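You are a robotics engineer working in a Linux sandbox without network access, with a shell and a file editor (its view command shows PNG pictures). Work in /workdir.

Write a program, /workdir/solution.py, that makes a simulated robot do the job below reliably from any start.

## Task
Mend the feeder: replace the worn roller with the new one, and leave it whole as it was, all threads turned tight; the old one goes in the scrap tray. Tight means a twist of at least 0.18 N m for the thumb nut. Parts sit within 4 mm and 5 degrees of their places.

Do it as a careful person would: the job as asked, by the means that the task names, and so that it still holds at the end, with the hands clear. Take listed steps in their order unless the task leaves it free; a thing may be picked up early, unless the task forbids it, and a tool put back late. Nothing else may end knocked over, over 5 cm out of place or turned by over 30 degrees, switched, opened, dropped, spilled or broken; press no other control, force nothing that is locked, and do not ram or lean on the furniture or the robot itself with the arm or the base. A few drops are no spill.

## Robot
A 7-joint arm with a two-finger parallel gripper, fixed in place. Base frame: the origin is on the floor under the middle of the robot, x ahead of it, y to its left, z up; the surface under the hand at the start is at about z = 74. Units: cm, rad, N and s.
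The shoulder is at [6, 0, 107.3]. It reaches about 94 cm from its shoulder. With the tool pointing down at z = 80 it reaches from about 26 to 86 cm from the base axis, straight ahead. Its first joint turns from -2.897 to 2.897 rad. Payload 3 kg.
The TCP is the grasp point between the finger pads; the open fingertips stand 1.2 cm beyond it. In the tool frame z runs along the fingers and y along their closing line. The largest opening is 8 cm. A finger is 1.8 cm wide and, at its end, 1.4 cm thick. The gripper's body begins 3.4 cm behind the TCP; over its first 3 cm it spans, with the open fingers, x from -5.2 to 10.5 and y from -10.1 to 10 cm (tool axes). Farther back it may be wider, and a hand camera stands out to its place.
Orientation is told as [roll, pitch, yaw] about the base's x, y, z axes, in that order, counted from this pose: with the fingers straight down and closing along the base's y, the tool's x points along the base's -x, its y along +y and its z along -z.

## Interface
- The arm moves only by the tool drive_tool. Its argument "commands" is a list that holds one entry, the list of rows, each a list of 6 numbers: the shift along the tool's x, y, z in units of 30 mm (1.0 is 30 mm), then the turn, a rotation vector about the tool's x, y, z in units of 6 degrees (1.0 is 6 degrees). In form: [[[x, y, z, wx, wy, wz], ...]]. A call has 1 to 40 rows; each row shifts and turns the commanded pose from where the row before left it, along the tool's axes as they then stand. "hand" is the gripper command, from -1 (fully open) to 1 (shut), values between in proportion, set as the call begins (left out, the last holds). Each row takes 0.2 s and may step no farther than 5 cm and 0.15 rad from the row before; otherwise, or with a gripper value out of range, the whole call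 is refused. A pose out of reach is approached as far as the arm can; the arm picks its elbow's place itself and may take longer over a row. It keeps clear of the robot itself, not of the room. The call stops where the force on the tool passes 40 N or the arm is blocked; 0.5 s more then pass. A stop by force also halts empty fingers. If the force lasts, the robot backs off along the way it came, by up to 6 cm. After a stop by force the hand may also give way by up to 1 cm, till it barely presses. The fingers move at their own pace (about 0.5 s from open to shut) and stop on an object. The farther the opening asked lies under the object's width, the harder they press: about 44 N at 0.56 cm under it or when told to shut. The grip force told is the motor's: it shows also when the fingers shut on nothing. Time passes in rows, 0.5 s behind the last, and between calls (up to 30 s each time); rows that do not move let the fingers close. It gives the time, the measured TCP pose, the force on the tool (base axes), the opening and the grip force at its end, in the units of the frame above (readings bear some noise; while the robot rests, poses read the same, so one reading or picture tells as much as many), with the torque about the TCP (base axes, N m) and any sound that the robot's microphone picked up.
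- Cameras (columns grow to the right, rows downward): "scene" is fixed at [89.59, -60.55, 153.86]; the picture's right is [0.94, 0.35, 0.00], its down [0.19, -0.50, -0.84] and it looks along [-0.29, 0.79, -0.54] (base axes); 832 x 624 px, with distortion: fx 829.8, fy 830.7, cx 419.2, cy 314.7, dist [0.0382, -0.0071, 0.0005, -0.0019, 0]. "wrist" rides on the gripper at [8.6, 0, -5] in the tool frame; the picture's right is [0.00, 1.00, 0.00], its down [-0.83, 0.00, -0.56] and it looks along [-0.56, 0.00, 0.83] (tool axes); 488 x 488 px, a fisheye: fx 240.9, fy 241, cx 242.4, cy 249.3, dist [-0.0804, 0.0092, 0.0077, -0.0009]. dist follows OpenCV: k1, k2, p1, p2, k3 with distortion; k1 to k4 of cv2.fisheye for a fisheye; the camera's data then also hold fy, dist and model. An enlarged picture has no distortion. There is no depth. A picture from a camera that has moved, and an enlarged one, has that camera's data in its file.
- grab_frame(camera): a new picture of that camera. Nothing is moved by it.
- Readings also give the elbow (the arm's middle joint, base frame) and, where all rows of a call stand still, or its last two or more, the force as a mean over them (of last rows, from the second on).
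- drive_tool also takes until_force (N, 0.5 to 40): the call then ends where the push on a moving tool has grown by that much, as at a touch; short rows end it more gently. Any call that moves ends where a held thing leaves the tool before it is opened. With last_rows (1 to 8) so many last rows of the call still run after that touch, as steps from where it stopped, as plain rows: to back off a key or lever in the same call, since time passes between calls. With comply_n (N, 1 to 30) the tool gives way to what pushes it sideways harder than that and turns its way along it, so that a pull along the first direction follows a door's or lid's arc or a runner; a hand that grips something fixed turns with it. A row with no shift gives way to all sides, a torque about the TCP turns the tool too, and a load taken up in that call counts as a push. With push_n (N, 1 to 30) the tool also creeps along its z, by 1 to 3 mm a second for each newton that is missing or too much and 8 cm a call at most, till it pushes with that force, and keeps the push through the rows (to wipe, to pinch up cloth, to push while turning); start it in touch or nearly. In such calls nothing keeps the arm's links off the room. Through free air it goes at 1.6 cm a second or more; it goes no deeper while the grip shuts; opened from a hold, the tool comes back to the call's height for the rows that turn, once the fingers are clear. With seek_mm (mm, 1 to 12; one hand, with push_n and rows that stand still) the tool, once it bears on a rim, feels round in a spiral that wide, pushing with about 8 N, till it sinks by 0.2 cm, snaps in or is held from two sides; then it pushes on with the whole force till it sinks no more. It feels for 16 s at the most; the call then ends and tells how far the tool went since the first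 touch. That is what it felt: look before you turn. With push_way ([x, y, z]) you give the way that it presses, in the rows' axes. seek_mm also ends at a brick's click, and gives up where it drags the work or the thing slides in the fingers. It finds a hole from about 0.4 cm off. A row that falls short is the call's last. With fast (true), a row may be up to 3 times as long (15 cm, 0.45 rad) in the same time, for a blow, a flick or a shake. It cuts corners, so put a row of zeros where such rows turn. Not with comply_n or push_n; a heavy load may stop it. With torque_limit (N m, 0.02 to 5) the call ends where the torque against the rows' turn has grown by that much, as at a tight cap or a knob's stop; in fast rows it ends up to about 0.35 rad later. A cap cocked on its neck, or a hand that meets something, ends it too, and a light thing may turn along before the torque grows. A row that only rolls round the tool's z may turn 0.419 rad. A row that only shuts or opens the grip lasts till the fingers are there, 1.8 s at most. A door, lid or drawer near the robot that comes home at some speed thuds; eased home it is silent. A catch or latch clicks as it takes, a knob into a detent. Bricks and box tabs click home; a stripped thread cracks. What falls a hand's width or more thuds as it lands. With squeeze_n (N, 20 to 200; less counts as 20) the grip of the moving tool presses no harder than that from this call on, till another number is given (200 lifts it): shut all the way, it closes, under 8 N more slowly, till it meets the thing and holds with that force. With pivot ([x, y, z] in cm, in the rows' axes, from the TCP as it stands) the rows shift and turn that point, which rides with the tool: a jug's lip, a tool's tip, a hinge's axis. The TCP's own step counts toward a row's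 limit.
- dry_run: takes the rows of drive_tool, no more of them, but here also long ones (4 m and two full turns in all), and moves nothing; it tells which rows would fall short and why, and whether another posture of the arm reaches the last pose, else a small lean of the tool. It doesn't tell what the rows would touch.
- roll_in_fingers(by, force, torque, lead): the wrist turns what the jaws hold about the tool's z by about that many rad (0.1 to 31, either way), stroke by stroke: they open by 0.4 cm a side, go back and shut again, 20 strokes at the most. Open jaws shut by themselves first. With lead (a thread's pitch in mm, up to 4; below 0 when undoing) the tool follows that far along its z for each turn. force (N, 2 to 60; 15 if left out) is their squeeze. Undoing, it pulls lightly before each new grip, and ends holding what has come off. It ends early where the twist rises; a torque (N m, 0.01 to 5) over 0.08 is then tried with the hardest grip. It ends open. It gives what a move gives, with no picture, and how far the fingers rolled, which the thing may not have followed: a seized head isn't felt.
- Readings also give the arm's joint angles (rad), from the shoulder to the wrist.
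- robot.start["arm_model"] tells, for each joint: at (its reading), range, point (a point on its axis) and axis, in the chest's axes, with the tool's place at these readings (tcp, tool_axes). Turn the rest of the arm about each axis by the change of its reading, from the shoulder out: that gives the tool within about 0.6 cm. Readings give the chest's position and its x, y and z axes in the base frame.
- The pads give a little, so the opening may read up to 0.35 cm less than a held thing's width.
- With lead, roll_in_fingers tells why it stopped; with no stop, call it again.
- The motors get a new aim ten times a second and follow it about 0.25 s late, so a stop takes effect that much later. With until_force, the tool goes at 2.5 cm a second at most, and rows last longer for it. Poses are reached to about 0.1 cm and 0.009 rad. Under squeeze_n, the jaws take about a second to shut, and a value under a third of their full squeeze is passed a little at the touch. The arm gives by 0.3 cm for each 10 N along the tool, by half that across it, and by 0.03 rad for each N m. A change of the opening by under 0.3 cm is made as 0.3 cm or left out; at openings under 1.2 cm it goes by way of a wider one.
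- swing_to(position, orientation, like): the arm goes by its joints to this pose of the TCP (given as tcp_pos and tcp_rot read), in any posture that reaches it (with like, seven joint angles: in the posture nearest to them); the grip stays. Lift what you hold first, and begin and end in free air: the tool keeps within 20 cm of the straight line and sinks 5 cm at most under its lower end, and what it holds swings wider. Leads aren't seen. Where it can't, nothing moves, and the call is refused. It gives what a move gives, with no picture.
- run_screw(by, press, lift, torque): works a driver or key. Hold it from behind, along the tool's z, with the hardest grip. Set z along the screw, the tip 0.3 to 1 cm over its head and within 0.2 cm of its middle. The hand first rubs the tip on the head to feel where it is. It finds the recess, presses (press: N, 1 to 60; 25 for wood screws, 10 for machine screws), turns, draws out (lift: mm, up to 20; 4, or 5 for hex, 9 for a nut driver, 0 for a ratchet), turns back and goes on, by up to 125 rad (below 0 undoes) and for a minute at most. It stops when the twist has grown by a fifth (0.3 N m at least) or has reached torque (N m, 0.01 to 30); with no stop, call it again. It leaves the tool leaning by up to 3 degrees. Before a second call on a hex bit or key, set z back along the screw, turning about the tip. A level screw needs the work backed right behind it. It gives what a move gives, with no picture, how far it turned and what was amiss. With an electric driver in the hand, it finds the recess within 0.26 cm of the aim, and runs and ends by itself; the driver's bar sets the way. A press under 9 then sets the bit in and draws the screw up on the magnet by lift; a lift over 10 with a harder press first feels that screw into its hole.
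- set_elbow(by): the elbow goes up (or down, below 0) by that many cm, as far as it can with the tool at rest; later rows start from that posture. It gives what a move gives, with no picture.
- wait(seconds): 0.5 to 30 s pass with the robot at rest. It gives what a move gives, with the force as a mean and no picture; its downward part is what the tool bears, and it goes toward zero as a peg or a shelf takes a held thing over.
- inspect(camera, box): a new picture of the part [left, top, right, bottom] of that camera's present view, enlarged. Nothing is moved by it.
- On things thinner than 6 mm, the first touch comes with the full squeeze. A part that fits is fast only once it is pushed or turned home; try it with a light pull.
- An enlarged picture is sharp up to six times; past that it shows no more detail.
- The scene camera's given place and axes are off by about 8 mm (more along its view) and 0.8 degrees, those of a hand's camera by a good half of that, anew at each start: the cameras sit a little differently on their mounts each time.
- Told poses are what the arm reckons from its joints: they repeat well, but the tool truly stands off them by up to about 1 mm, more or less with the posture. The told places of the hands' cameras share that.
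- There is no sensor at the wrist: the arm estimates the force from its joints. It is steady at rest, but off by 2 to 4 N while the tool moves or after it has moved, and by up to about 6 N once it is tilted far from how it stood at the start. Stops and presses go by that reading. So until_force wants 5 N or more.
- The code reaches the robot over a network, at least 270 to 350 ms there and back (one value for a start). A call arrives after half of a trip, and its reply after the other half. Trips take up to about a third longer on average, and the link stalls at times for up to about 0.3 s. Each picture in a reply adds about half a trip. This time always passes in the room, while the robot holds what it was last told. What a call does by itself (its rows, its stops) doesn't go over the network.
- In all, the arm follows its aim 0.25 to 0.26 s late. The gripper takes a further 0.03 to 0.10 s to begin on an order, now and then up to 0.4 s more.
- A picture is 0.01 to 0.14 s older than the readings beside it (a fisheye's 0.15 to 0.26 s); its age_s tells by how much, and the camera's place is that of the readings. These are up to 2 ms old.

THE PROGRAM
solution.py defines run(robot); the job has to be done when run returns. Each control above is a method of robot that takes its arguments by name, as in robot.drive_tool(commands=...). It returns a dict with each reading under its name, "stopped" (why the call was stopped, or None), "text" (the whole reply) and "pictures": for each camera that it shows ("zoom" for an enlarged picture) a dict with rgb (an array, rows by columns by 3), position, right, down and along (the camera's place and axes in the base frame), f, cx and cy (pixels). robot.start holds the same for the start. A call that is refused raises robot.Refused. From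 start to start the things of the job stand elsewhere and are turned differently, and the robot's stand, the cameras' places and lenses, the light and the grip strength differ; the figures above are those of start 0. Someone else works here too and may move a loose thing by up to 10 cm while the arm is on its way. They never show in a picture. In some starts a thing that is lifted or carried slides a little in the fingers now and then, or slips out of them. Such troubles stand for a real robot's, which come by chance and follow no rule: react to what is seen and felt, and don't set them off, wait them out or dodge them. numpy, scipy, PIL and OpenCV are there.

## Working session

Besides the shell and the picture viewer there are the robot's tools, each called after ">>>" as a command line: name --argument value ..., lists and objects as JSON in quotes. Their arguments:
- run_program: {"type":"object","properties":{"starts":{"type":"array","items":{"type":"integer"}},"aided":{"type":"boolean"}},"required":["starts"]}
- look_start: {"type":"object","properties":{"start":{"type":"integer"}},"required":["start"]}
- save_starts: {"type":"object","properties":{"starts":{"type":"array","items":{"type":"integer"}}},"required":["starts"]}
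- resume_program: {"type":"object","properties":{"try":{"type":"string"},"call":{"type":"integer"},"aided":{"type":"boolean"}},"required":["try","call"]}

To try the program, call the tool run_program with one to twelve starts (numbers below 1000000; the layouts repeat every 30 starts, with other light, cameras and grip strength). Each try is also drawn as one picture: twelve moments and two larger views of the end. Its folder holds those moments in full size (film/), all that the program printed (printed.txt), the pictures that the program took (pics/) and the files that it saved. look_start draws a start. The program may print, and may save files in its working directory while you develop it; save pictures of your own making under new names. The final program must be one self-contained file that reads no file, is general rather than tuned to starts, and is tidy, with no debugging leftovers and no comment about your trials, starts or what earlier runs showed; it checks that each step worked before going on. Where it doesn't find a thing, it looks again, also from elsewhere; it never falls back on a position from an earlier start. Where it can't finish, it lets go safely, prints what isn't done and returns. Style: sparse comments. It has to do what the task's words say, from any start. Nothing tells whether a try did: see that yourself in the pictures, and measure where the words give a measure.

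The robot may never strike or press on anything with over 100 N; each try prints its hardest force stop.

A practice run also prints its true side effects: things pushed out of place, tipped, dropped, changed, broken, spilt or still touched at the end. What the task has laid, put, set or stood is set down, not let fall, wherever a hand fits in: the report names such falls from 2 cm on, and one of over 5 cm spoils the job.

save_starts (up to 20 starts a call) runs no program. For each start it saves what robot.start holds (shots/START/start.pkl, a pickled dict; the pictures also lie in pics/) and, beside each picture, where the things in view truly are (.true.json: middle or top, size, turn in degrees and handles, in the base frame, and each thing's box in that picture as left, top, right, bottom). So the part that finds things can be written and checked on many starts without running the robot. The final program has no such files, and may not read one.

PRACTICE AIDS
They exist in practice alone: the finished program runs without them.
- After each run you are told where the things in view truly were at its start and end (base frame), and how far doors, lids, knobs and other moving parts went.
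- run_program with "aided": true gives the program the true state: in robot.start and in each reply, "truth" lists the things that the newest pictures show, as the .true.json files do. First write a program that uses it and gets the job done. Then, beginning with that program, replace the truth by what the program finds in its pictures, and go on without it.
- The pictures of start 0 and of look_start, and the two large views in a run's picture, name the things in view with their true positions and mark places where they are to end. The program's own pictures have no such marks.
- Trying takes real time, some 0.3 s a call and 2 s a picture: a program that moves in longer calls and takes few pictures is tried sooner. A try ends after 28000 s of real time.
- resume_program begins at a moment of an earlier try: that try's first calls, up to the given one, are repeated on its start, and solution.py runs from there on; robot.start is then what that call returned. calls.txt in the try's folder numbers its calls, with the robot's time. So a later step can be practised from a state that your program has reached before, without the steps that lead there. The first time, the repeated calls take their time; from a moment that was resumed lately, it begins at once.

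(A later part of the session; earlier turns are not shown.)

```bash
cd /workdir && wc -l src/* && cat build.sh && cat src/1_geometry.py src/2_models.py
```

```text
  184 src/1_geometry.py
  121 src/2_models.py
  430 src/3_vision.py
  130 src/4_arm.py
  120 src/5_plan.py
  558 src/6_job.py
 1543 total
#!/bin/sh
cd /workdir
if [ "$1" = final ]; then cat src/*.py > solution.py; else D="$1"; [ -z "$D" ] && D="{}"; cat src/*.py dev/debug.py | sed "s/__DROPS__/$D/" > solution.py; fi
python3 -m pyflakes solution.py 2>/dev/null || python3 -m py_compile solution.py
"""Replace the worn roller of the webbing feeder. Units: cm, rad, N. Poses are 4 x 4 matrices."""
from collections import namedtuple
from contextlib import suppress
from functools import lru_cache
from itertools import product

import cv2
import numpy as np
from scipy import ndimage
from scipy.spatial import ConvexHull
from scipy.spatial.transform import Rotation

BENCH = 74.0
UP = np.array([0.0, 0.0, 1.0])
rad = np.radians
norm = np.linalg.norm
inv = np.linalg.inv


# ---------------------------------------------------------------- geometry

def pose(shift=(0, 0, 0), turn=(0, 0, 0)):
    T = np.eye(4)
    T[:3, :3] = Rotation.from_rotvec(np.asarray(turn, float)).as_matrix()
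    T[:3, 3] = shift
    return T


def on_bench(x, y, yaw=0.0, height=0.0):
    return pose((x, y, BENCH + height), (0, 0, yaw))


def carry(T, points):
    return np.asarray(points, float) @ T[:3, :3].T + T[:3, 3]


def shifted(T, shift):
    return pose(shift) @ T


def raised(T, height):
    return shifted(T, UP * height)


def unit(v):
    return np.asarray(v, float) / (norm(v) + 1e-12)


def wrap(angle):
    return (angle + np.pi) % (2 * np.pi) - np.pi


def heading(T):
    return np.arctan2(T[1, 0], T[0, 0])


def bearing(point):
    return np.arctan2(point[1], point[0])


def turn_of(T):
    return Rotation.from_matrix(T[:3, :3]).as_rotvec()


def gap(A, B):
    return norm(A[:3, 3] - B[:3, 3])


def mismatch(A, B):
    return gap(A, B) + 5 * norm(turn_of(inv(A) @ B))


def angle(a, b):
    return np.arctan2(norm(np.cross(a, b)), np.dot(a, b))


def tilt(T):
    return angle(T[:3, 2], UP)


def spun(T, turn):
    return pose(T[:3, 3]) @ pose(turn=UP * turn) @ pose(-T[:3, 3]) @ T


def grid(*axes):
    return np.stack(np.meshgrid(*axes, indexing="ij"), -1).reshape(-1, len(axes))


def span(reach, step):
    n = int(round(reach / step))
    return np.arange(-n, n + 1) * step


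def cube(reach, step):
    return grid(*[span(reach, step)] * 3)


def box(x, y, z, bevel=0.0):
    corners = np.array(list(product(x, y, z)), float)
    if not bevel:
        return corners
    signs = np.sign(corners - corners.mean(0))
    ways = np.array([unit(w) for w in product((0, 0.5, 1), repeat=3) if max(w) == 1])
    return ((corners - signs * bevel)[:, None] + signs[:, None] * ways * bevel).reshape(-1, 3)


def rod(axis, ends, radius, at=(0, 0), sides=32):
    a = np.arange(sides) * 2 * np.pi / sides
    ring = np.c_[at[0] + radius * np.cos(a), at[1] + radius * np.sin(a)]
    return np.vstack([np.insert(ring, axis, end, 1) for end in ends])


class Part:
    """A convex solid or a flat mark; its outline is matched in pictures with the given weight."""

    def __init__(self, corners, colour=None, weight=1.0):
        self.corners = np.unique(np.round(corners, 5), axis=0)
        self.colour = colour
        self.weight = weight if colour else 0.0
        self.middle = self.corners.mean(0)
        self.low, self.high = self.corners.min(0), self.corners.max(0)
        self.solid = (self.high - self.low).min() > 1e-3
        solid = self.corners if self.solid else np.vstack([self.corners, self.middle + 0.01])
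        self.planes = np.unique(ConvexHull(solid).equations.round(5), axis=0)

    def entry(self, eye, rays):
        """How far along each ray the part begins (inf for a miss)."""
        slope = rays @ self.planes[:, :3].T
        slope[np.abs(slope) < 1e-9] = 1e-9
        t = -(self.planes[:, :3] @ eye + self.planes[:, 3]) / slope
        near = np.where(slope < 0, t, -np.inf).max(1)
        far = np.where(slope > 0, t, np.inf).min(1)
        return np.where((near < far) & (near > 0), near, np.inf)

    def distance(self, points):
        return (points @ self.planes[:, :3].T + self.planes[:, 3]).max(-1)

    def outline(self, eye, spacing):
        """Points and tangents of the outline seen from eye, spacing rad apart."""
        rays = self.corners - eye
        ahead = unit((rays / norm(rays, axis=1, keepdims=True)).mean(0))
        side = unit(np.cross(ahead, np.eye(3)[np.abs(ahead).argmin()]))
        flat = rays @ np.c_[side, np.cross(ahead, side)] / np.maximum(rays @ ahead, 0.05)[:, None]
        ring = self.corners[cv2.convexHull(flat.astype(np.float32) * 100, returnPoints=False)[:, 0]]
        steps = np.roll(ring, -1, 0) - ring
        sight = ring + steps / 2 - eye
        angles = norm(np.cross(steps, sight), axis=1) / (sight ** 2).sum(1) + 1e-9
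        ends = np.cumsum(angles)
        marks = np.arange(spacing / 2, ends[-1], spacing)
        k = np.searchsorted(ends, marks)
        points = ring[k] + steps[k] * (1 - (ends[k] - marks) / angles[k])[:, None]
        return points, steps[k] / norm(steps[k], axis=1, keepdims=True)

    def skin(self, step):
        """Points that cover the surface."""
        points = [self.corners]
        hull = ConvexHull(self.corners)
        for a, b, c in self.corners[hull.simplices]:
            n = int(max(norm(a - b), norm(b - c), norm(c - a)) / step) + 1
            mix = grid(np.arange(n + 1), np.arange(n + 1))
            mix = mix[mix.sum(1) <= n] / n
            points.append(a + mix @ np.array([b - a, c - a]))
        points = np.vstack(points)
        return points[np.unique(np.round(points / (0.7 * step)), axis=0, return_index=True)[1]]


def clearance(points, things, limit=3.0):
    """The least distance from the points to the things, up to limit."""
    least = limit
    for parts, T in things:
        local = carry(inv(T), points)
        low, high = local.min(0) - limit, local.max(0) + limit
        for part in parts:
            if part.solid and (part.high > low).all() and (part.low < high).all():
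                near = local[((local > part.low - limit) & (local < part.high + limit)).all(1)]
                if len(near):
                    least = min(least, part.distance(near).min())
    return least


def room_for(points, things, limit):
    return min(clearance(points, things, limit), points[:, 2].min() - BENCH)


# ---------------------------------------------------------------- the things, each in its own frame

STUD_X = 8.8
STUD_TOP = 9.5
SEATS = {
    "worn roller": pose((0, 0, 4.5)),
    "new roller": pose((0, 0, 4.5)),
    "bar": pose((0, 0, 7.6)),
    "nut": pose((STUD_X, 0, 9.2)),
}


def cheek(sx, sy):
    profile = [(0.6, 1.2), (3.4, 1.2), (2.0, 6.9), (0.9, 6.9), (0.6, 6.1)]
    return Part([(sx * x, sy * y, z) for x in (3.7, 5.1) for y, z in profile], "green", 0.3)


def roller_parts(colour):
    return [
        Part(rod(0, (-3.4, 3.4), 2.0), colour),
        Part(rod(0, (-5.8, 6.8), 0.5, sides=16), "steel", 0.5),
        Part(rod(0, (5.85, 6.6), 1.53), "brass", 0.5),
    ]


@lru_cache(None)
def hand_parts(width):
    """Palm and fingers in the tool frame."""
    parts = [Part(np.vstack([box((-2.0, 2.0), (-10.1, 10.1), (-3.6,)), box((-2.9, 2.9), (-10.1, 10.1), (-11,))]))]
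    for s in (-1, 1):
        y = s * (width / 2 + np.array([0.0, 1.4, 1.0, 2.7]))
        parts.append(Part(box((-0.9, 0.9), y[:2], (-0.9, 1.1))))
        parts.append(Part(np.vstack([box((-1.0, 1.0), (y[2], y[1]), (-0.3,)), box((-1.1, 1.1), y[2:], (-2.1, -3.6))])))
    return parts


WRIST_PARTS = [
    Part(box((-5.3, -2.9), (-2.2, 2.2), (-8.8, -4.7))),
    Part([(x, y, z) for x, z in ((9.3, -4.6), (11.3, -7.1), (9.0, -8.9), (7.1, -6.2)) for y in (-1.6, 1.6)]),
    Part(box((2.9, 9.0), (-1.5, 1.5), (-10, -7))),
    Part(box((-4.6, 4.6), (-9, 9), (-22, -11))),
]

MODELS = {
    "feeder": [
        Part(box((-10.5, 10.5), (-4.5, 10.5), (0, 1.2), 0.2), "green"),
        Part(box((-5.85, 4.95), (4.55, 9.95), (1.2, 6.2), 0.8), "dark", 0.5),
        Part(box((-4.73, 3.84), (5.82, 8.68), (6.27,)), "white", 2.0),
        Part(box((5.0, 7.2), (5.05, 9.45), (1.2, 7.0), 0.3), "green", 0.5),
        Part(rod(0, (5.8, 6.6), 1.75, (3.35, 4.6)), "brass", 0.2),
        *[Part(box((10.5 * s, 12.7 * s), (-1.2, 1.2), (0, 0.5)), "green", 0.5) for s in (-1, 1)],
        *[Part(rod(2, (1.2, 6.9), 1.1, (STUD_X * s, 0)), "steel", 0.3) for s in (-1, 1)],
        *[Part(rod(2, (6.9, STUD_TOP), 0.4, (STUD_X * s, 0), 12), "steel", 0.3) for s in (-1, 1)],
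        *[cheek(sx, sy) for sx in (-1, 1) for sy in (-1, 1)],
    ],
    "bar": [
        Part(box((-10.4, 10.4), (-1.6, 1.6), (-0.7, 0.7)), "steel"),
        Part(box((-3.5, 3.5), (-0.9, 0.9), (0.4, 2.5), 0.3), "dark"),
        *[Part(rod(2, (z,), 0.48, (STUD_X * s, 0)), "hole") for s in (-1, 1) for z in (-0.7, 0.7)],
    ],
    "nut": [
        Part(rod(2, (-0.35, 0.9), 1.56), "brass"),
        Part(rod(2, (-0.9, -0.35), 0.9), "brass", 0.3),
        Part(rod(2, (0.9,), 1.565), "crease", 0.5),
        Part(rod(2, (-0.9,), 0.905), "crease", 0.3),
        *[Part(rod(2, (z,), 0.41), "hole") for z in (-0.9, 0.9)],
    ],
    "new roller": roller_parts("orange"),
    "worn roller": roller_parts("dark"),
    "tray": [
        Part(box((-9, 9), (-6, 6), (0, 3.5), 0.3), "red"),
    ],
    "cradle": [
        Part(box((-7.5, 7.5), (-3, 3), (0, 0.8)), "wood"),
        *[Part(box((3.7 * s, 5.1 * s), (-1.5, 1.5), (0.8, 3.6)), "wood", 0.1) for s in (-1, 1)],
    ],
    "board": [
        Part([(x, y, z) for x in (-21, 21) for y, z in ((0, 0), (13.4, 26.5), (13.7, 26.3), (0.3, 0))], "paper"),
    ],
}

# What blocks the hand and the sight.
SOLIDS = dict(MODELS)
SOLIDS["feeder"] = [
    *MODELS["feeder"],
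    Part(box((-5.85, 4.95), (4.55, 9.95), (1.2, 6.2))),
    *[Part(rod(2, (6.9, STUD_TOP), 0.8, (STUD_X * s, 0), 12)) for s in (-1, 1)],
]
SOLIDS["tray"] = [
    Part(box((-9, 9), (-6, 6), (0, 0.4))),
    *[Part(box((8.2 * s, 9 * s), (-6, 6), (0, 3.5))) for s in (-1, 1)],
    *[Part(box((-9, 9), (5.2 * s, 6 * s), (0, 3.5))) for s in (-1, 1)],
]
SOLIDS["board"] = [Part([(x, y, z) for x in (-21, 21) for y, z in ((0, 0), (13.4, 26.5), (19, 0))])]

WHOLE_FEEDER = MODELS["feeder"] + [
    Part(carry(SEATS[name], part.corners), part.colour, part.weight)
    for name in ("bar", "nut", "worn roller") for part in MODELS[name]
]

# The telling colour, the radius of its patch, its weight against the outline, and the least evidence for a sighting.
Look = namedtuple("Look", "colour radius weight least")
LOOKS = {
    "feeder": Look("green", 9.0, 0.5, 0.5),
    "tray": Look("red", 8.0, 0.5, 0.6),
    "cradle": Look("wood", 5.0, 0.5, 0.6),
    "new roller": Look("orange", 2.4, 0.5, 0.55),
    "worn roller": Look("dark", 2.4, 0.5, 0.35),
    "bar": Look("dark", 2.0, 0.2, 0.46),
    "nut": Look("brass", 1.4, 0.5, 0.48),
}

# For things that stay upright: the height of that patch and the yaws to tell apart.
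STANDING = {"feeder": (2.0, 360), "tray": (2.0, 180), "cradle": (0.8, 180)}


@lru_cache(None)
def thing_skin(name):
    return np.vstack([part.skin(0.8) for part in MODELS[name] if part.solid])
```

```bash
cd /workdir && cat src/3_vision.py
```

```text
# ---------------------------------------------------------------- vision

LYING = (1, 1, 1e-3, 1e-4, 1e-4, 0.2)
FREE = (1, 1, 1, 0.3, 0.3, 0.3)
ON_STUD = (1e-3, 1e-3, 0.5, 1e-4, 1e-4, 1e-4)
IN_HAND = (1, 0.1, 1, 0.003, 0.3, 0.005)


def first(pair):
    return pair[0]


def ramp(x, zero, one):
    return np.clip((x - zero) / (one - zero), 0, 1)


def likeness(rgb, colour, white):
    """How well colours suit a material; they are scaled so that the bench is (1, 1, 1), and clip at white."""
    hsv = cv2.cvtColor(np.ascontiguousarray(rgb, np.float32), cv2.COLOR_RGB2HSV)
    h, s, v = (hsv[..., 0] + 60) % 360 - 60, hsv[..., 1], hsv[..., 2]
    if colour == "green":
        return ramp(h, 90, 115) * ramp(h, 205, 180) * ramp(s, 0.07, 0.15) * ramp(v, 0.08, 0.15)
    if colour == "red":
        return ramp(h, -22, -12) * ramp(h, 14, 8) * ramp(s, 0.3, 0.45) * ramp(v, 0.15, 0.25)
    if colour == "orange":
        return ramp(h, 10, 15) * ramp(h, 33, 28) * ramp(s, 0.52, 0.66) * ramp(v, 0.3, 0.5)
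    if colour == "brass":
        hue = ramp(h, 28, 35) * ramp(h, 75, 62) * ramp(s + ramp(h, 40, 48) / 4, 0.48, 0.6) * ramp(v, 0.1, 0.2)
        level = rgb / white
        glare = ramp(level[..., :2].min(-1), 0.86, 0.93) * (0.4 + 0.6 * ramp(level[..., 1] - level[..., 2], 0.05, 0.15))
        return np.maximum(hue, glare)
    if colour == "wood":
        return ramp(h, 22, 27) * ramp(h, 42, 37) * ramp(s, 0.25, 0.35) * ramp(s, 0.72, 0.6)
    if colour == "paper":
        return ramp(h, 5, 20) * ramp(h, 85, 65) * ramp(s, 0.04, 0.08) * ramp(s, 0.33, 0.25) * ramp(v, 0.45, 0.7)
    if colour == "dark":
        grey, reddened = ramp(s * v, 0.16, 0.09), ramp(abs(h - 5), 25, 15) * ramp(s, 0.56, 0.42)
        return ramp(v, 1.05, 0.45) * np.maximum(grey, reddened) * ramp(v, 0.02, 0.06)
    if colour == "crease":
        return np.full(h.shape, 0.5)
    if colour == "hole":
        return ramp(v, 1.8, 0.0)
    if colour == "white":
        return ramp(v, 0.6, 1.4) * ramp(s, 0.25, 0.12)
    if colour == "steel":
        return ramp(s, 0.4, 0.2)
    return ramp(s, 0.16, 0.09) * ramp(v, 0.3, 0.45) * ramp(v, 1.7, 1.45)


class View:
    """A picture with its camera; mount is the error of the camera's told place."""

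    def __init__(self, picture, mount=None, cover=()):
        self.lens = picture
        self.fisheye = picture.get("model") == "fisheye"
        self.told = np.eye(4)
        self.told[:3] = np.c_[picture["right"], picture["down"], picture["along"], picture["position"]]
        self.told[:3, :3] = Rotation.from_matrix(self.told[:3, :3]).as_matrix()
        self.mount = np.eye(4) if mount is None else mount
        self.cover = list(cover)
        rgb = cv2.GaussianBlur(picture["rgb"].astype(np.float32), (0, 0), 0.6)
        self.rows, self.columns = rgb.shape[:2]
        ground = rgb[:300:3, ::3] if self.fisheye else rgb[self.rows // 3::4, ::4]
        ground = ground.reshape(-1, 3)
        top = ground.max(1)
        grey = ground[(top > 45) & (top < 240) & (ground.min(1) > 0.7 * top)]
        self.white = 255 / (np.median(grey, 0) if len(grey) > 50 else np.full(3, 128, np.float32))
        self.rgb = rgb * self.white / 255
        self.maps = {}
        self.ghosts = []

    @property
    def camera(self):
        return self.told @ self.mount

    def map(self, colour):
        if colour not in self.maps:
            self.maps[colour] = likeness(self.rgb, colour, self.white)
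        return self.maps[colour]

    def bent(self, a):
        k, a2 = self.lens["dist"], a * a
        return a * (1 + a2 * (k[0] + a2 * (k[1] + a2 * (k[2] + a2 * k[3]))))

    def compare(self, earlier, ghosts):
        """Map what differs from an earlier picture from the same place; ghosts account for some of it."""
        lens, angles = self.lens, np.linspace(0, 1.5, 200)
        pixels = grid(np.arange(self.rows), np.arange(self.columns))[:, ::-1]
        flat = (pixels - (lens["cx"], lens["cy"])) / (lens["f"], lens["fy"])
        r = norm(flat, axis=1, keepdims=True) + 1e-9
        a = np.interp(r, self.bent(angles), angles)
        points = carry(self.camera, 38 * np.c_[flat / r * np.sin(a), np.cos(a)])
        old = earlier.read(earlier.rgb, earlier.project(points).reshape(self.rows, self.columns, 2))
        change = np.maximum(self.rgb - cv2.dilate(old, None), cv2.erode(old, None) - self.rgb).max(2)
        self.maps["change"] = ramp(change / (0.3 + old.mean(2)), 0.05, 0.22)
        self.ghosts = ghosts

    def project(self, points, mount=None):
        q = carry(inv(self.camera if mount is None else self.told @ mount), points)
        x, y, z = q[..., 0], q[..., 1], q[..., 2]
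        if self.fisheye:
            r = np.hypot(x, y) + 1e-9
            scale = self.bent(np.minimum(np.arctan2(r, z), 1.5)) / r
            x, y = x * scale, y * scale
        else:
            k = self.lens.get("dist", np.zeros(5))
            z = np.maximum(z, 0.8 * np.hypot(x, y) + 1e-6)
            x, y = x / z, y / z
            r2 = x * x + y * y
            scale = 1 + r2 * (k[0] + r2 * (k[1] + r2 * k[4]))
            x, y = (x * scale + 2 * k[2] * x * y + k[3] * (r2 + 2 * x * x),
                    y * scale + 2 * k[3] * x * y + k[2] * (r2 + 2 * y * y))
        lens = self.lens
        return np.stack([lens["f"] * x + lens["cx"], lens.get("fy", lens["f"]) * y + lens["cy"]], -1)

    def inside(self, pixels):
        x, y = pixels[..., 0], pixels[..., 1]
        ok = (x > 3) & (y > 3) & (x < self.columns - 4) & (y < self.rows - 4)
        if self.fisheye:
            ok &= np.hypot(x - self.lens["cx"], y - self.lens["cy"]) < self.columns / 2 - 8
        return ok

    def read(self, image, pixels):
        pixels = pixels.astype(np.float32)
        return cv2.remap(image, pixels[..., 0], pixels[..., 1], cv2.INTER_LINEAR)

    def shows(self, colour, points):
        pixels = self.project(points)
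        inside = self.inside(pixels)
        column, row = (np.rint(pixels).astype(int) * inside[:, None]).T
        return np.where(inside, self.map(colour)[row, column], np.nan)

    def hidden(self, points, things=(), own=None):
        eye = self.camera[:3, 3]
        out = np.zeros(len(points), bool)
        for parts, T in [*self.cover, *things]:
            local_eye = carry(inv(T), eye)
            rays = carry(inv(T), points) - local_eye
            limit = 1 - 0.06 / norm(rays, axis=1)
            for part in parts:
                if part.solid and part is not own:
                    out |= part.entry(local_eye, rays) < limit
        return out

    def sees(self, points, things=()):
        return self.inside(self.project(points)) & ~self.hidden(points, things)


def match_edges(view, parts, T, reach, others):
    """Pair points of the model's outlines with the likeliest edge within reach pixels."""
    eye = carry(inv(T), view.camera[:3, 3])
    steps = span(reach + 3, 0.5)
    found = []
    for part in parts:
        if not part.weight:
            continue
        points, tangents = part.outline(eye, 3.0 / view.lens["f"])
        world = carry(T, points)
        seen = view.inside(view.project(world)) & ~view.hidden(world, [(parts, T), *others], part)
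        if not seen.any():
            continue
        points, tangents, world = points[seen], tangents[seen], world[seen]
        pixels = view.project(world)
        along = view.project(carry(T, points + 0.01 * tangents)) - pixels
        along /= norm(along, axis=1, keepdims=True) + 1e-12
        normals = along[:, ::-1] * [1, -1]
        inward = view.project(carry(T, points + 0.01 * (part.middle - points))) - pixels
        normals *= -np.sign((normals * inward).sum(1, keepdims=True))
        line = pixels[:, None] + normals[:, None] * steps[:, None]
        rgb = sum(view.read(view.rgb, line + k * along[:, None]) for k in (-1, 0, 1)) / 3
        change = rgb[:, 7:-5] - rgb[:, 5:-7]
        tint = change - change.mean(2, keepdims=True)
        strength = np.sqrt((change ** 2).mean(2) + 6 * (tint ** 2).mean(2))
        suits = likeness(rgb, part.colour, view.white)
        within, beyond = suits[:, 2:-10], suits[:, 10:-2]
        fitting = within * (1 - (0.5 if part.colour == "steel" else 0.9) * beyond)
        peak = (strength >= np.roll(strength, 1, 1)) & (strength > np.roll(strength, -1, 1))
        peak[:, [0, -1]] = False
        score = peak * fitting * strength / (strength + 0.08) * np.exp(-(steps[6:-6] / reach) ** 2)
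        k = np.clip(score.argmax(1), 1, score.shape[1] - 2)
        i = np.arange(len(k))
        a, b, c = strength[i, k - 1], strength[i, k], strength[i, k + 1]
        offset = steps[6:-6][k] + 0.25 * np.clip((a - c) / np.minimum(a - 2 * b + c, -1e-9), -1, 1)
        trust = (score[i, k] > 0.03) * ramp(b, 0.015, 0.08) * ramp(fitting[i, k], 0.0, 0.4)
        found.append((points, pixels + normals * offset[:, None], normals, trust, np.full(len(k), part.weight)))
    return [np.concatenate(column) for column in zip(*found)]


def fit(views, parts, guess, sway, reaches=(8, 5, 3, 2, 2), others=(), axes=np.eye(4), calibrate=False):
    """Refine a pose on the edges in the views; sway says how far it may stray along and about the axes.

    Returns the pose and the share of the outline that was found in place."""
    sway = np.r_[sway, [0.5] * 3 + [0.012] * 3] if calibrate else np.asarray(sway, float)
    mount = views[0].mount
    x = np.zeros(len(sway))
    if calibrate:
        x[6:] = np.r_[mount[:3, 3], turn_of(mount)]
    frame = pose(guess[:3, 3], turn_of(axes))
    share = 0.0

    def moved(x):
        return frame @ pose(x[:3], x[3:6]) @ inv(frame) @ guess

    def errors(x):
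        T = moved(x)
        lens = pose(x[6:9], x[9:]) if calibrate else None
        return np.concatenate([((view.project(carry(T, m[0]), lens) - m[1]) * m[2]).sum(1) for view, m in pairs])

    for reach in reaches:
        T = moved(x)
        pairs = [(view, match_edges(view, parts, T, reach, others)) for view in views]
        pairs = [pair for pair in pairs if pair[1]]
        if not pairs:
            return T, 0.0
        trust, weight = (np.concatenate([m[k] for _, m in pairs]) for k in (3, 4))
        for _ in range(4):
            e = errors(x)
            J = np.stack([(errors(x + d) - e) / 1e-4 for d in np.eye(len(x)) * 1e-4], 1)
            w = trust * weight / (1 + (e / (0.3 * reach)) ** 2) ** 2
            x -= np.linalg.solve(J.T @ (J * w[:, None]) + np.diag(sway ** -2), J.T @ (w * e) + x / sway ** 2)
        if calibrate:
            mount[:] = pose(x[6:9], x[9:])
        share = (weight * (trust > 0.3) * (np.abs(errors(x)) < 1.0)).sum() / weight.sum()
    return moved(x), share


def peaks(field, radius, count):
    """Flat indices of the strongest patches of about that radius, in cells."""
    blob = ndimage.gaussian_filter(field, 0.6 * radius) - ndimage.gaussian_filter(field, 1.3 * radius)
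    found = np.flatnonzero((blob >= ndimage.maximum_filter(blob, 7)) & (blob > 0.03))
    return found[np.argsort(-blob.ravel()[found])[:count]]


def patches(view, name, things, count):
    """Places on the bench where an upright thing's colour shows as a patch of about its size."""
    colour, radius = LOOKS[name][:2]
    ticks = span(90, 1.0)
    points = grid(ticks, ticks, [BENCH + STANDING[name][0]]) + (35, 20, 0)
    plan = np.nan_to_num(view.shows(colour, points)) * (norm(points[:, :2], axis=1) < 115)
    lit = np.flatnonzero(plan > 0.1)
    plan[lit[view.hidden(points[lit], things)]] = 0
    return points[peaks(plan.reshape(len(ticks), -1), radius, count)]


def best_shift(view, parts, colour, T, shifts, things):
    """Slide a rendering of the model over the bench; returns the best score and its pose."""
    eye = view.camera[:3, 3]
    corners = carry(T, np.vstack([part.corners for part in parts]))
    level = corners[:, 2].mean()
    shadow = eye + (corners - eye) * ((level - eye[2]) / np.minimum(corners[:, 2] - eye[2], -1))[:, None]
    low, high = shadow.min(0)[:2], shadow.max(0)[:2]
    low, high = low - 0.12 * (high - low).max(), high + 0.12 * (high - low).max()
    n = 28
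    xy = grid(np.linspace(low[0], high[0], n), np.linspace(low[1], high[1], n))
    rays = np.c_[xy, np.full(n * n, level)] - eye
    solid = [part for part in parts if part.colour in ("green", "red", "orange", "brass", "wood", "paper",
                                                       "dark", "white", "steel")]
    depth = np.array([part.entry(carry(inv(T), eye), rays @ T[:3, :3]) for part in solid])
    hit = np.isfinite(depth.min(0))
    shown = np.where(hit, np.array([part.colour for part in solid])[depth.argmin(0)], "")
    points = eye + rays * np.where(hit, depth.min(0), 1)[:, None]
    key = (shown == colour).reshape(n, n).astype(np.uint8)
    rim = (cv2.dilate(key, np.ones((5, 5))) > key).ravel()
    used = rim | (hit & (shown != "steel"))
    used[used] = view.sees(points[used], things)
    if (used & (shown == colour)).sum() <= 0.3 * key.sum():
        return 0.0, T
    pixels = view.project(points[used] + shifts[:, None])
    shown, rim = shown[used], rim[used]
    groups = [view.read(view.map(c), pixels[:, shown == c]) for c in set(shown) - {"", "steel"}]
    if rim.any():
        groups.append(1 - view.read(view.map(colour), pixels[:, rim]))
    weights = np.array([group.shape[1] for group in groups]) ** 0.4
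    scores = np.exp(weights @ np.log([0.03 + group.mean(1) for group in groups]) / weights.sum())
    return scores.max(), shifted(T, shifts[scores.argmax()])


def flat_shifts(reach, step):
    return grid(span(reach, step), span(reach, step), [0.0])


def candidates(view, name, parts, things=(), count=4):
    """Rough poses of an upright thing, the likeliest first."""
    (colour, radius), yaws = LOOKS[name][:2], STANDING[name][1]
    found = []
    for patch in patches(view, name, things, count):
        T = max((best_shift(view, parts, colour, on_bench(*patch[:2], rad(yaw)), flat_shifts(0.8 * radius, radius / 5),
                            things) for yaw in range(0, yaws, 15)), key=first)[1]
        found.append(max((best_shift(view, parts, colour, spun(T, rad(yaw)), flat_shifts(radius / 5, radius / 15),
                                     things) for yaw in span(9, 3)), key=first))
    return [T for score, T in sorted(found, key=first, reverse=True) if score > 0.6]


def resemblance(view, name, T, things):
    return best_shift(view, MODELS[name], LOOKS[name].colour, T, np.zeros((1, 3)), things)[0]


def evidence(views, name, T, share, things):
    """How sure a fit is, by the share of its outline that was found and by the colours within and around it."""
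    alike = [resemblance(view, name, T, things) for view in views]
    weight = LOOKS[name].weight
    return (share > 0.2) * ((1 - weight) * share + weight * np.mean(sorted(alike)[-3:]))


def confirm(view, name, guess, things):
    """The refined pose of a thing that lies about as guessed, or None."""
    rival = best_shift(view, MODELS[name], LOOKS[name].colour, guess, flat_shifts(6, 0.4), things)[1]
    fits = [fit([view], MODELS[name], T, LYING, others=things) for T in (guess, rival)]
    score, T = max(((evidence([view], name, T, share, things), T) for T, share in fits), key=first)
    return T if score > LOOKS[name].least and gap(T, guess) < 2 else None


def spot(view, name, things):
    """The pose of an upright thing, or None."""
    found = (confirm(view, name, guess, things) for guess in candidates(view, name, MODELS[name], things)[:2])
    return next((T for T in found if T is not None), None)


def shown(view, name, T, things):
    return view.sees(carry(T, thing_skin(name)[::3]), things).mean()


def agreement(views, cue, points, things):
    """How well the views agree on the cue at each point, leaving out what known things hide or explain."""
    values = np.array([view.shows(cue, points) for view in views])
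    lit = np.flatnonzero((values > 0.3).sum(0) >= 2)
    values = values[:, lit]
    alike = [([part for part in parts if part.colour == cue], T) for parts, T in things]
    for view, row in zip(views, values):
        beyond = 3 * points[lit] - 2 * view.camera[:3, 3]
        explained = view.hidden(beyond, view.ghosts if cue == "change" else alike)
        row[view.hidden(points[lit], things) | explained] = np.nan
    count = np.isfinite(values).sum(0)
    field = np.zeros(len(points))
    field[lit] = (count >= 2) * (np.nansum(values, 0) / (count + 0.2)) ** 2
    return field


def suspects(views, name, cue, feeder, things):
    """The middles of patches on and around the feeder where a part may lie."""
    ticks = [span(50, 0.7), span(40, 0.7) - 5, np.arange(-3.0, 14.0, 0.7)]
    points = carry(feeder, grid(*ticks))
    field = np.zeros(len(points))
    near = (points[:, 2] > BENCH) & (norm(points[:, :2], axis=1) < 105)
    field[near] = agreement(views, cue, points[near], things)
    volume = field.reshape([len(t) for t in ticks])
    smooth = ndimage.gaussian_filter(volume, 1.0)
    found = []
    for peak in peaks(volume, LOOKS[name].radius / 0.7, 6):
        labels = ndimage.label(smooth > 0.4 * smooth.flat[peak])[0].ravel()
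        patch = (labels == labels[peak]) & (norm(points - points[peak], axis=1) < np.ptp(thing_skin(name)[:, 0]))
        middle = np.average(points[patch], 0, field[patch] + 1e-6)
        if all(norm(middle - other) > 3 for other in found):
            found.append(middle)
    return found[:3]


def attitudes(views, name, cue, point, things, count=4):
    """Poses near the point at which the part's body fills the shape that the views agree on."""
    body, spacing, step = MODELS[name][0], LOOKS[name].radius / 3, 0.3
    probes = cube(12, spacing)
    depth = body.distance(probes + body.middle)
    inner, outer = depth < 0, abs(depth - 0.8) < spacing / 2
    weights = inner / inner.sum() - 0.5 * outer / outer.sum()
    probes, weights = probes[inner | outer], weights[inner | outer]
    shifts = cube(1.8, step if name == "nut" else 2 * step)
    reach = norm(probes, axis=1).max() + 2.4
    points = point + cube(reach, step)
    field = agreement(views, cue, points, things) - (points[:, 2] < BENCH - 0.2)
    strides = len(span(reach, step)) ** np.array([2, 1, 0])
    centres = len(points) // 2 + np.rint(shifts / step).astype(int) @ strides
    axis = 2 if name == "nut" else 0
    found = []
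    for rise in rad(np.arange(0, 91, 10)):
        for yaw in np.linspace(0, 2 * np.pi, int(36 * np.cos(rise)) + 1, endpoint=False):
            turn = pose(turn=UP * yaw) @ pose(turn=(0, np.pi / 2 - rise if axis else -rise, 0))
            scores = field[centres[:, None] + np.rint(carry(turn, probes) / step).astype(int) @ strides] @ weights
            found.append((scores.max(), shifted(turn, point + shifts[scores.argmax()]) @ pose(-body.middle)))
    kept = []
    for _, T in sorted(found, key=first, reverse=True):
        if len(kept) < count and all(abs(T[:3, axis] @ other[:3, axis]) < 0.95 for other in kept):
            kept.append(T)
    return [twin for T in kept for twin in twins(name, T)]


def twins(name, T):
    """The poses in which the part's body fills about the same space."""
    turns = {"bar": [(roll, 0, 0) for roll in rad(np.arange(0, 360, 30))], "nut": [(0, 0, 0), (np.pi, 0, 0)]}
    middle = MODELS[name][0].middle
    return [T @ pose(middle, turn) @ pose(-middle) for turn in turns.get(name, [(0, 0, 0), np.pi * UP])]


def locate(views, name, guesses, things):
    """The pose of a part that lies in any way near one of the guesses, or None."""

    def judge(guess):
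        T, share = fit(views, MODELS[name], guess, FREE, (12, 8, 5, 3, 2, 2), things)
        afloat = abs(room_for(carry(T, thing_skin(name)), things, 1.0))
        return evidence(views, name, T, share, things) - 0.1 * ramp(afloat, 0.15, 1.0), T

    best = max(map(judge, guesses), key=first)
    for _ in range(4):
        score, T = best
        nudged = [T @ pose(s * shift) for shift in np.diag([1.2, 0.6, 0.6]) for s in (-1, 1)]
        best = max(best, *map(judge, twins(name, T) + nudged), key=first)
        if best[0] < score + 0.02:
            break
    return best[1] if best[0] > LOOKS[name].least + 0.05 else None


def board_guess(views, feeder):
    """The instruction board behind the feeder, by the step from paper to bench along its rim."""
    across, up = span(20, 2), np.arange(2.0, 15.0, 2.0)
    slope = unit((0, 13.4, 26.5))
    rim = np.vstack([np.outer(across, (1, 0, 0)), *[np.outer(up, slope) + (21 * s, 0, 0) for s in (-1, 1)]])
    inward = np.vstack([np.tile(slope, (len(across), 1)), *[np.tile((-s, 0, 0), (len(up), 1)) for s in (-1, 1)]])
    shifts = grid(span(20, 0.7), span(9, 0.7), [0.0]) @ feeder[:3, :3].T
    best = (0.0, None)
    for yaw in span(16, 2):
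        T = feeder @ pose((0, 16, 0), (0, 0, rad(yaw)))
        score = 0
        for view in views:
            inner, outer = (view.project(carry(T, rim + k * inward) + shifts[:, None]) for k in (0.8, -1.0))
            step = view.read(view.map("paper"), inner) - view.read(view.map("paper"), outer)
            score = score + (step * view.inside(inner) * view.inside(outer)).mean(1) / len(views)
        if score.max() > best[0]:
            best = (score.max(), shifted(T, shifts[score.argmax()]))
    return best
```

```bash
cd /workdir && cat src/4_arm.py src/5_plan.py
```

```text
# ---------------------------------------------------------------- the arm

DOWN = pose(turn=(0, np.pi, 0))
WRIST_MIDDLE = np.pi / 4
WRIST_SWING = 2.5
WRIST_REACH = 71.2


class Trouble(Exception):
    """A step went wrong and has to be tried again."""


def upright(point, yaw, lean=(0, 0, 0)):
    return pose(point, lean) @ pose(turn=UP * yaw) @ DOWN


def backed(tool, distance):
    return tool @ pose((0, 0, -distance))


def wrist_turn(tool):
    """The wrist's turn from the middle of its range; tool may be a stack of poses."""
    x, z, at = tool[..., :3, 0], tool[..., :3, 2], tool[..., :3, 3]
    level = x + (z - UP) * x[..., 2:] / (1.000001 - z[..., 2:])
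    return wrap(np.arctan2(-level[..., 1], -level[..., 0]) - np.arctan2(at[..., 1], at[..., 0]) - WRIST_MIDDLE)


def posture(tool):
    """Place, lean from straight down, and the wrist's turn."""
    return np.r_[tool[:3, 3], unit(np.cross(-UP, tool[:3, 2])) * angle(-UP, tool[:3, 2]), wrist_turn(tool)]


def way(start, end, step, wrist=None):
    """Poses along the straight line, with the wrist turning inside its range."""
    a, b = posture(start), posture(end)
    if wrist is not None:
        a[6] = wrist + wrap(a[6] - wrist)
    if abs(wrap(b[6] - a[6])) < 0.5:
        b[6] = a[6] + wrap(b[6] - a[6])
    swing = wrap(bearing(b) - bearing(a))
    turn = norm(b[3:6] - a[3:6]) + abs(b[6] - a[6]) + 1.5 * abs(swing)
    count = int(max(norm(b[:3] - a[:3]) / step, turn / 0.13)) + 1
    return [upright(p[:3], p[6] + bearing(p) + WRIST_MIDDLE, p[3:6]) for p in np.linspace(a, b, count + 1)]


class Arm:
    def __init__(self, robot):
        self.robot = robot
        self.shoulder = np.add(robot.start["chest position"], robot.start["arm_model"]["point"][0])
        self.note(robot.start)
        self.aim = self.pose
        self.blocked = []

    def note(self, reply):
        self.pose = pose(reply["tcp_pos"], Rotation.from_euler("xyz", reply["tcp_rot"]).as_rotvec()) @ DOWN
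        self.wrist = -reply["joint angles"][6] - WRIST_MIDDLE
        self.width = reply["gripper_width"]
        self.twist = reply["moment"][2]
        self.stopped = reply["stopped"]

    def stretch(self, tool):
        """How far the wrist is from the shoulder."""
        flange = backed(tool, 20.7)[..., :3, 3] - self.shoulder
        along = (flange * tool[..., :3, 2]).sum(-1)
        return np.hypot(along, np.sqrt((flange ** 2).sum(-1) - along ** 2) - 8.8)

    def strain(self, tool):
        """Small for an easy pose, more near the arm's limits or where it was blocked, infinite beyond the limits."""
        reach, turn, fall = self.stretch(tool), abs(wrist_turn(tool)), -tool[..., 2, 2]
        strain = (2 * ramp(reach, WRIST_REACH - 2, WRIST_REACH) + ramp(turn, WRIST_SWING - 0.5, WRIST_SWING)
                  + turn / 20 + 2 * (1 - fall))
        for T in self.blocked:
            strain = strain + 6 * ramp(norm((tool - T) * (5, 5, 5, 1), axis=(-2, -1)), 3, 1)
        return np.where((reach > 25) & (reach < WRIST_REACH) & (turn < WRIST_SWING) & (fall > 0.4), strain, np.inf)

    def within_reach(self, tool):
        while self.stretch(tool) > WRIST_REACH - 2.5:
            tool = shifted(tool, -unit(tool[:3, 3] * (1, 1, 0)))
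        return tool

    def go(self, tool, step=3.0, **options):
        """Move in a straight line; tells whether the move ran to its end."""
        path = way(self.aim, tool, step, self.wrist)
        steps = [inv(a) @ b for a, b in zip(path, path[1:])]
        rows = [np.r_[T[:3, 3] / 3, turn_of(T) / rad(6)].tolist() for T in steps]
        for k in range(0, len(rows), 40):
            self.note(self.robot.drive_tool(commands=[rows[k:k + 40]], **options))
            if self.stopped or gap(self.pose, path[min(k + 40, len(rows))]) > 0.8:
                self.aim = self.pose
                return False
        miss = inv(tool) @ self.pose
        self.aim = tool @ pose(miss[:3, 3] / 2, turn_of(miss) / 2)
        return True

    def move(self, tool, step=3.0, tolerance=0.5):
        """Move through free air and correct until the pose is met."""
        for _ in range(5):
            if not self.go(tool, step) and self.stopped:
                raise Trouble("the arm was stopped on its way")
            if mismatch(self.pose, tool) < tolerance:
                break
        if mismatch(self.pose, tool) > 1:
            raise Trouble("the arm fell short")

    def ease(self, tool, force=8.0, step=0.4):
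        """Move gently until something is touched; tells whether the pose was reached."""
        for _ in range(4):
            before = self.pose
            if self.go(tool, step, until_force=force):
                return True
            if gap(before, self.pose) < 0.25 or self.width < 0.5:
                break
        return False

    def rest(self, **options):
        self.note(self.robot.drive_tool(commands=[[[0.0] * 6] * 4], **options))

    def open(self, width):
        self.rest(hand=float(np.clip(1 - width / 4, -1, 1)))

    def shut(self):
        self.rest(hand=1.0, squeeze_n=200)

    def roll(self, turns):
        """Turn the nut between the fingers, on or (below zero) off."""
        lead, torque = (10 * PITCH, 0.3) if turns > 0 else (-10 * PITCH, 1.0)
        self.note(self.robot.roll_in_fingers(by=float(2 * np.pi * turns), lead=lead, force=40, torque=torque))
        self.aim = self.pose


# ---------------------------------------------------------------- grasps

Grasp = namedtuple("Grasp", "cost tool size opening")
RELEASE = 0.7


def hold(at, yaw=0, pitch=0, rise=0.0):
    """The tool in a thing's frame; a positive pitch raises the camera."""
    return pose(at, UP * rad(yaw)) @ pose(turn=(np.pi, 0, 0)) @ backed(pose(turn=(0, rad(pitch), 0)), rise)


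def with_openings(size, holds):
    openings = {min(size + room, 8.0): extra for extra, room in ((0.8, 0.7), (0.4, 1.2), (0, 2.4))}
    return [Grasp(cost + extra, tool, size, opening) for cost, tool in holds for opening, extra in openings.items()]


ROLLER_GRASPS = with_openings(4.0, [
    (abs(x) / 2 + abs(pitch - 6) / 10 + yaw / 360 + rise, hold((x, 0, 0), yaw, pitch, rise))
    for x in (0, -1.3, 1.3, -2.4, 2.4) for yaw in (0, 180) for pitch in (6, 15, 24, 32, -6, -15, -24)
    for rise in (0.3, 0.6)
]) + [Grasp(9.0, hold((0, 0, 0), yaw, 0, 1.9), 6.8, 7.8) for yaw in (90, -90)]
NUT_GRASPS = with_openings(3.1, [
    (abs(pitch) / 20, hold((0, 0, 0.3), 0, pitch, 0.2 + min(abs(np.sin(rad(pitch))), 0.5)))
    for pitch in range(-180, 180, 10)
])
BAR_GRASPS = with_openings(1.8, [
    (abs(x) + abs(pitch) / 10 + yaw / 90, hold((x, 0, 2.15 + abs(pitch) / 70), yaw, pitch))
    for x in (0, -2, 2) for yaw in (0, 180) for pitch in (0, 12, -12, 24, -24)
]) + with_openings(7.0, [
    (5 + abs(pitch) / 30, hold((0, 0, 1.95), yaw, pitch, 0.6)) for yaw in (90, -90) for pitch in range(-120, 121, 10)
])
GRASPS = {name: sorted(grasps, key=first) for name, grasps in (
    ("nut", NUT_GRASPS), ("bar", BAR_GRASPS), ("new roller", ROLLER_GRASPS), ("worn roller", ROLLER_GRASPS))}

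# How a part may be left on the bench, by its tilt in degrees; the cost is what it takes to right it afterwards.
RESTS = {
    "nut": {0: 0, 40: 3, 90: 6, 102: 7, 180: 16},
    "bar": {0: 0, 10: 2, -10: 2, 90: 8, -90: 8},
    "new roller": {0: 0},
    "worn roller": {0: 0},
}


def guises(name, T):
    """The poses that a round thing at T can as well be said to have, each with a cost."""
    if name == "bar":
        return [(0.0, T)]
    if name == "nut":
        level = T @ pose(turn=UP * np.arctan2(T[2, 1], T[2, 0]) * (abs(T[2, 2]) < 0.99))
        return [(0.0, level @ pose(turn=UP * rad(yaw))) for yaw in range(0, 360, 15)]
    level = T @ pose(turn=(np.arctan2(-T[2, 1], T[2, 2]), 0, 0))
    return [(abs(roll - 7) / 10, level @ pose(turn=(rad(roll), 0, 0)))
            for roll in (0, 7, -7, 14, -14, 20, -20, 24, -24, 28, -28, 32, -32, 42, -42)]


def stations(name, places):
    """All guises of the costed places, as an array of costs and one of poses."""
    found = [(cost + extra, T) for cost, place in places for extra, T in guises(name, place)]
    return np.array([cost for cost, _ in found]), np.array([T for _, T in found]).reshape(-1, 4, 4)


@lru_cache(None)
def hand_skin(width):
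    """Points on the hand; all but the fingers are grown by a margin."""
    palm, *fingers = hand_parts(width)
    grown = [Part(part.corners + 0.2 * np.sign(part.corners - part.middle)) for part in (palm, *WRIST_PARTS)]
    return np.vstack([part.skin(0.7) for part in fingers] + [part.skin(1.0) for part in grown])


@lru_cache(None)
def hand_hull(width):
    return hand_skin(width)[ConvexHull(hand_skin(width)).vertices]


def crowding(room):
    return np.where(room > 0.08, 3 * ramp(room, 0.7, 0.08) ** 2, np.inf)


def best_stance(arm, places, grasp, things, budget=np.inf):
    """The cheapest way to have the grasp on a thing at one of the stations: cost, tool and the thing's pose."""
    width = round(grasp.opening, 1)
    costs, poses = places
    tools = poses @ grasp.tool
    lowest = (tools[:, 2, :3] @ hand_hull(width).T).min(1) + tools[:, 2, 3] - BENCH
    costs = costs + np.maximum(arm.strain(tools), arm.strain(backed(tools, 5)))
    bounds = costs + crowding(lowest)
    best = (budget, None, None)
    for k in np.argsort(bounds):
        if bounds[k] >= best[0]:
            break
        tool, room = tools[k], lowest[k]
        for at in (tool, backed(tool, 2), backed(tool, 5), raised(tool, 2), raised(tool, 5)):
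            if costs[k] + crowding(room) < best[0]:
                room = min(room, clearance(carry(at, hand_skin(width)), things, 0.8))
        if costs[k] + crowding(room) < best[0]:
            best = (costs[k] + crowding(room), tool, poses[k])
    return best


def best_release(arm, goals, grasp, things, budget=np.inf):
    return best_stance(arm, goals, grasp._replace(opening=grasp.size + RELEASE), things, budget)


def best_grasp(arm, name, start, goals, things):
    """The grasp that best suits both the start and one of the goals, with the tool's pose for it; or None."""
    least, best = np.inf, None
    start, goals = stations(name, [(0.0, start)]), stations(name, goals)
    for grasp in GRASPS[name]:
        if grasp.cost >= least:
            break
        if clearance(hand_skin(round(grasp.opening, 1)), [(SOLIDS[name], inv(grasp.tool))], 0.2) < 0.1:
            continue
        cost, tool, _ = best_stance(arm, start, grasp, things, least - grasp.cost)
        if tool is not None:
            rest, release, _ = best_release(arm, goals, grasp, things, least - grasp.cost - cost)
            if release is not None:
                least, best = grasp.cost + cost + rest, (grasp, tool)
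    return best
```

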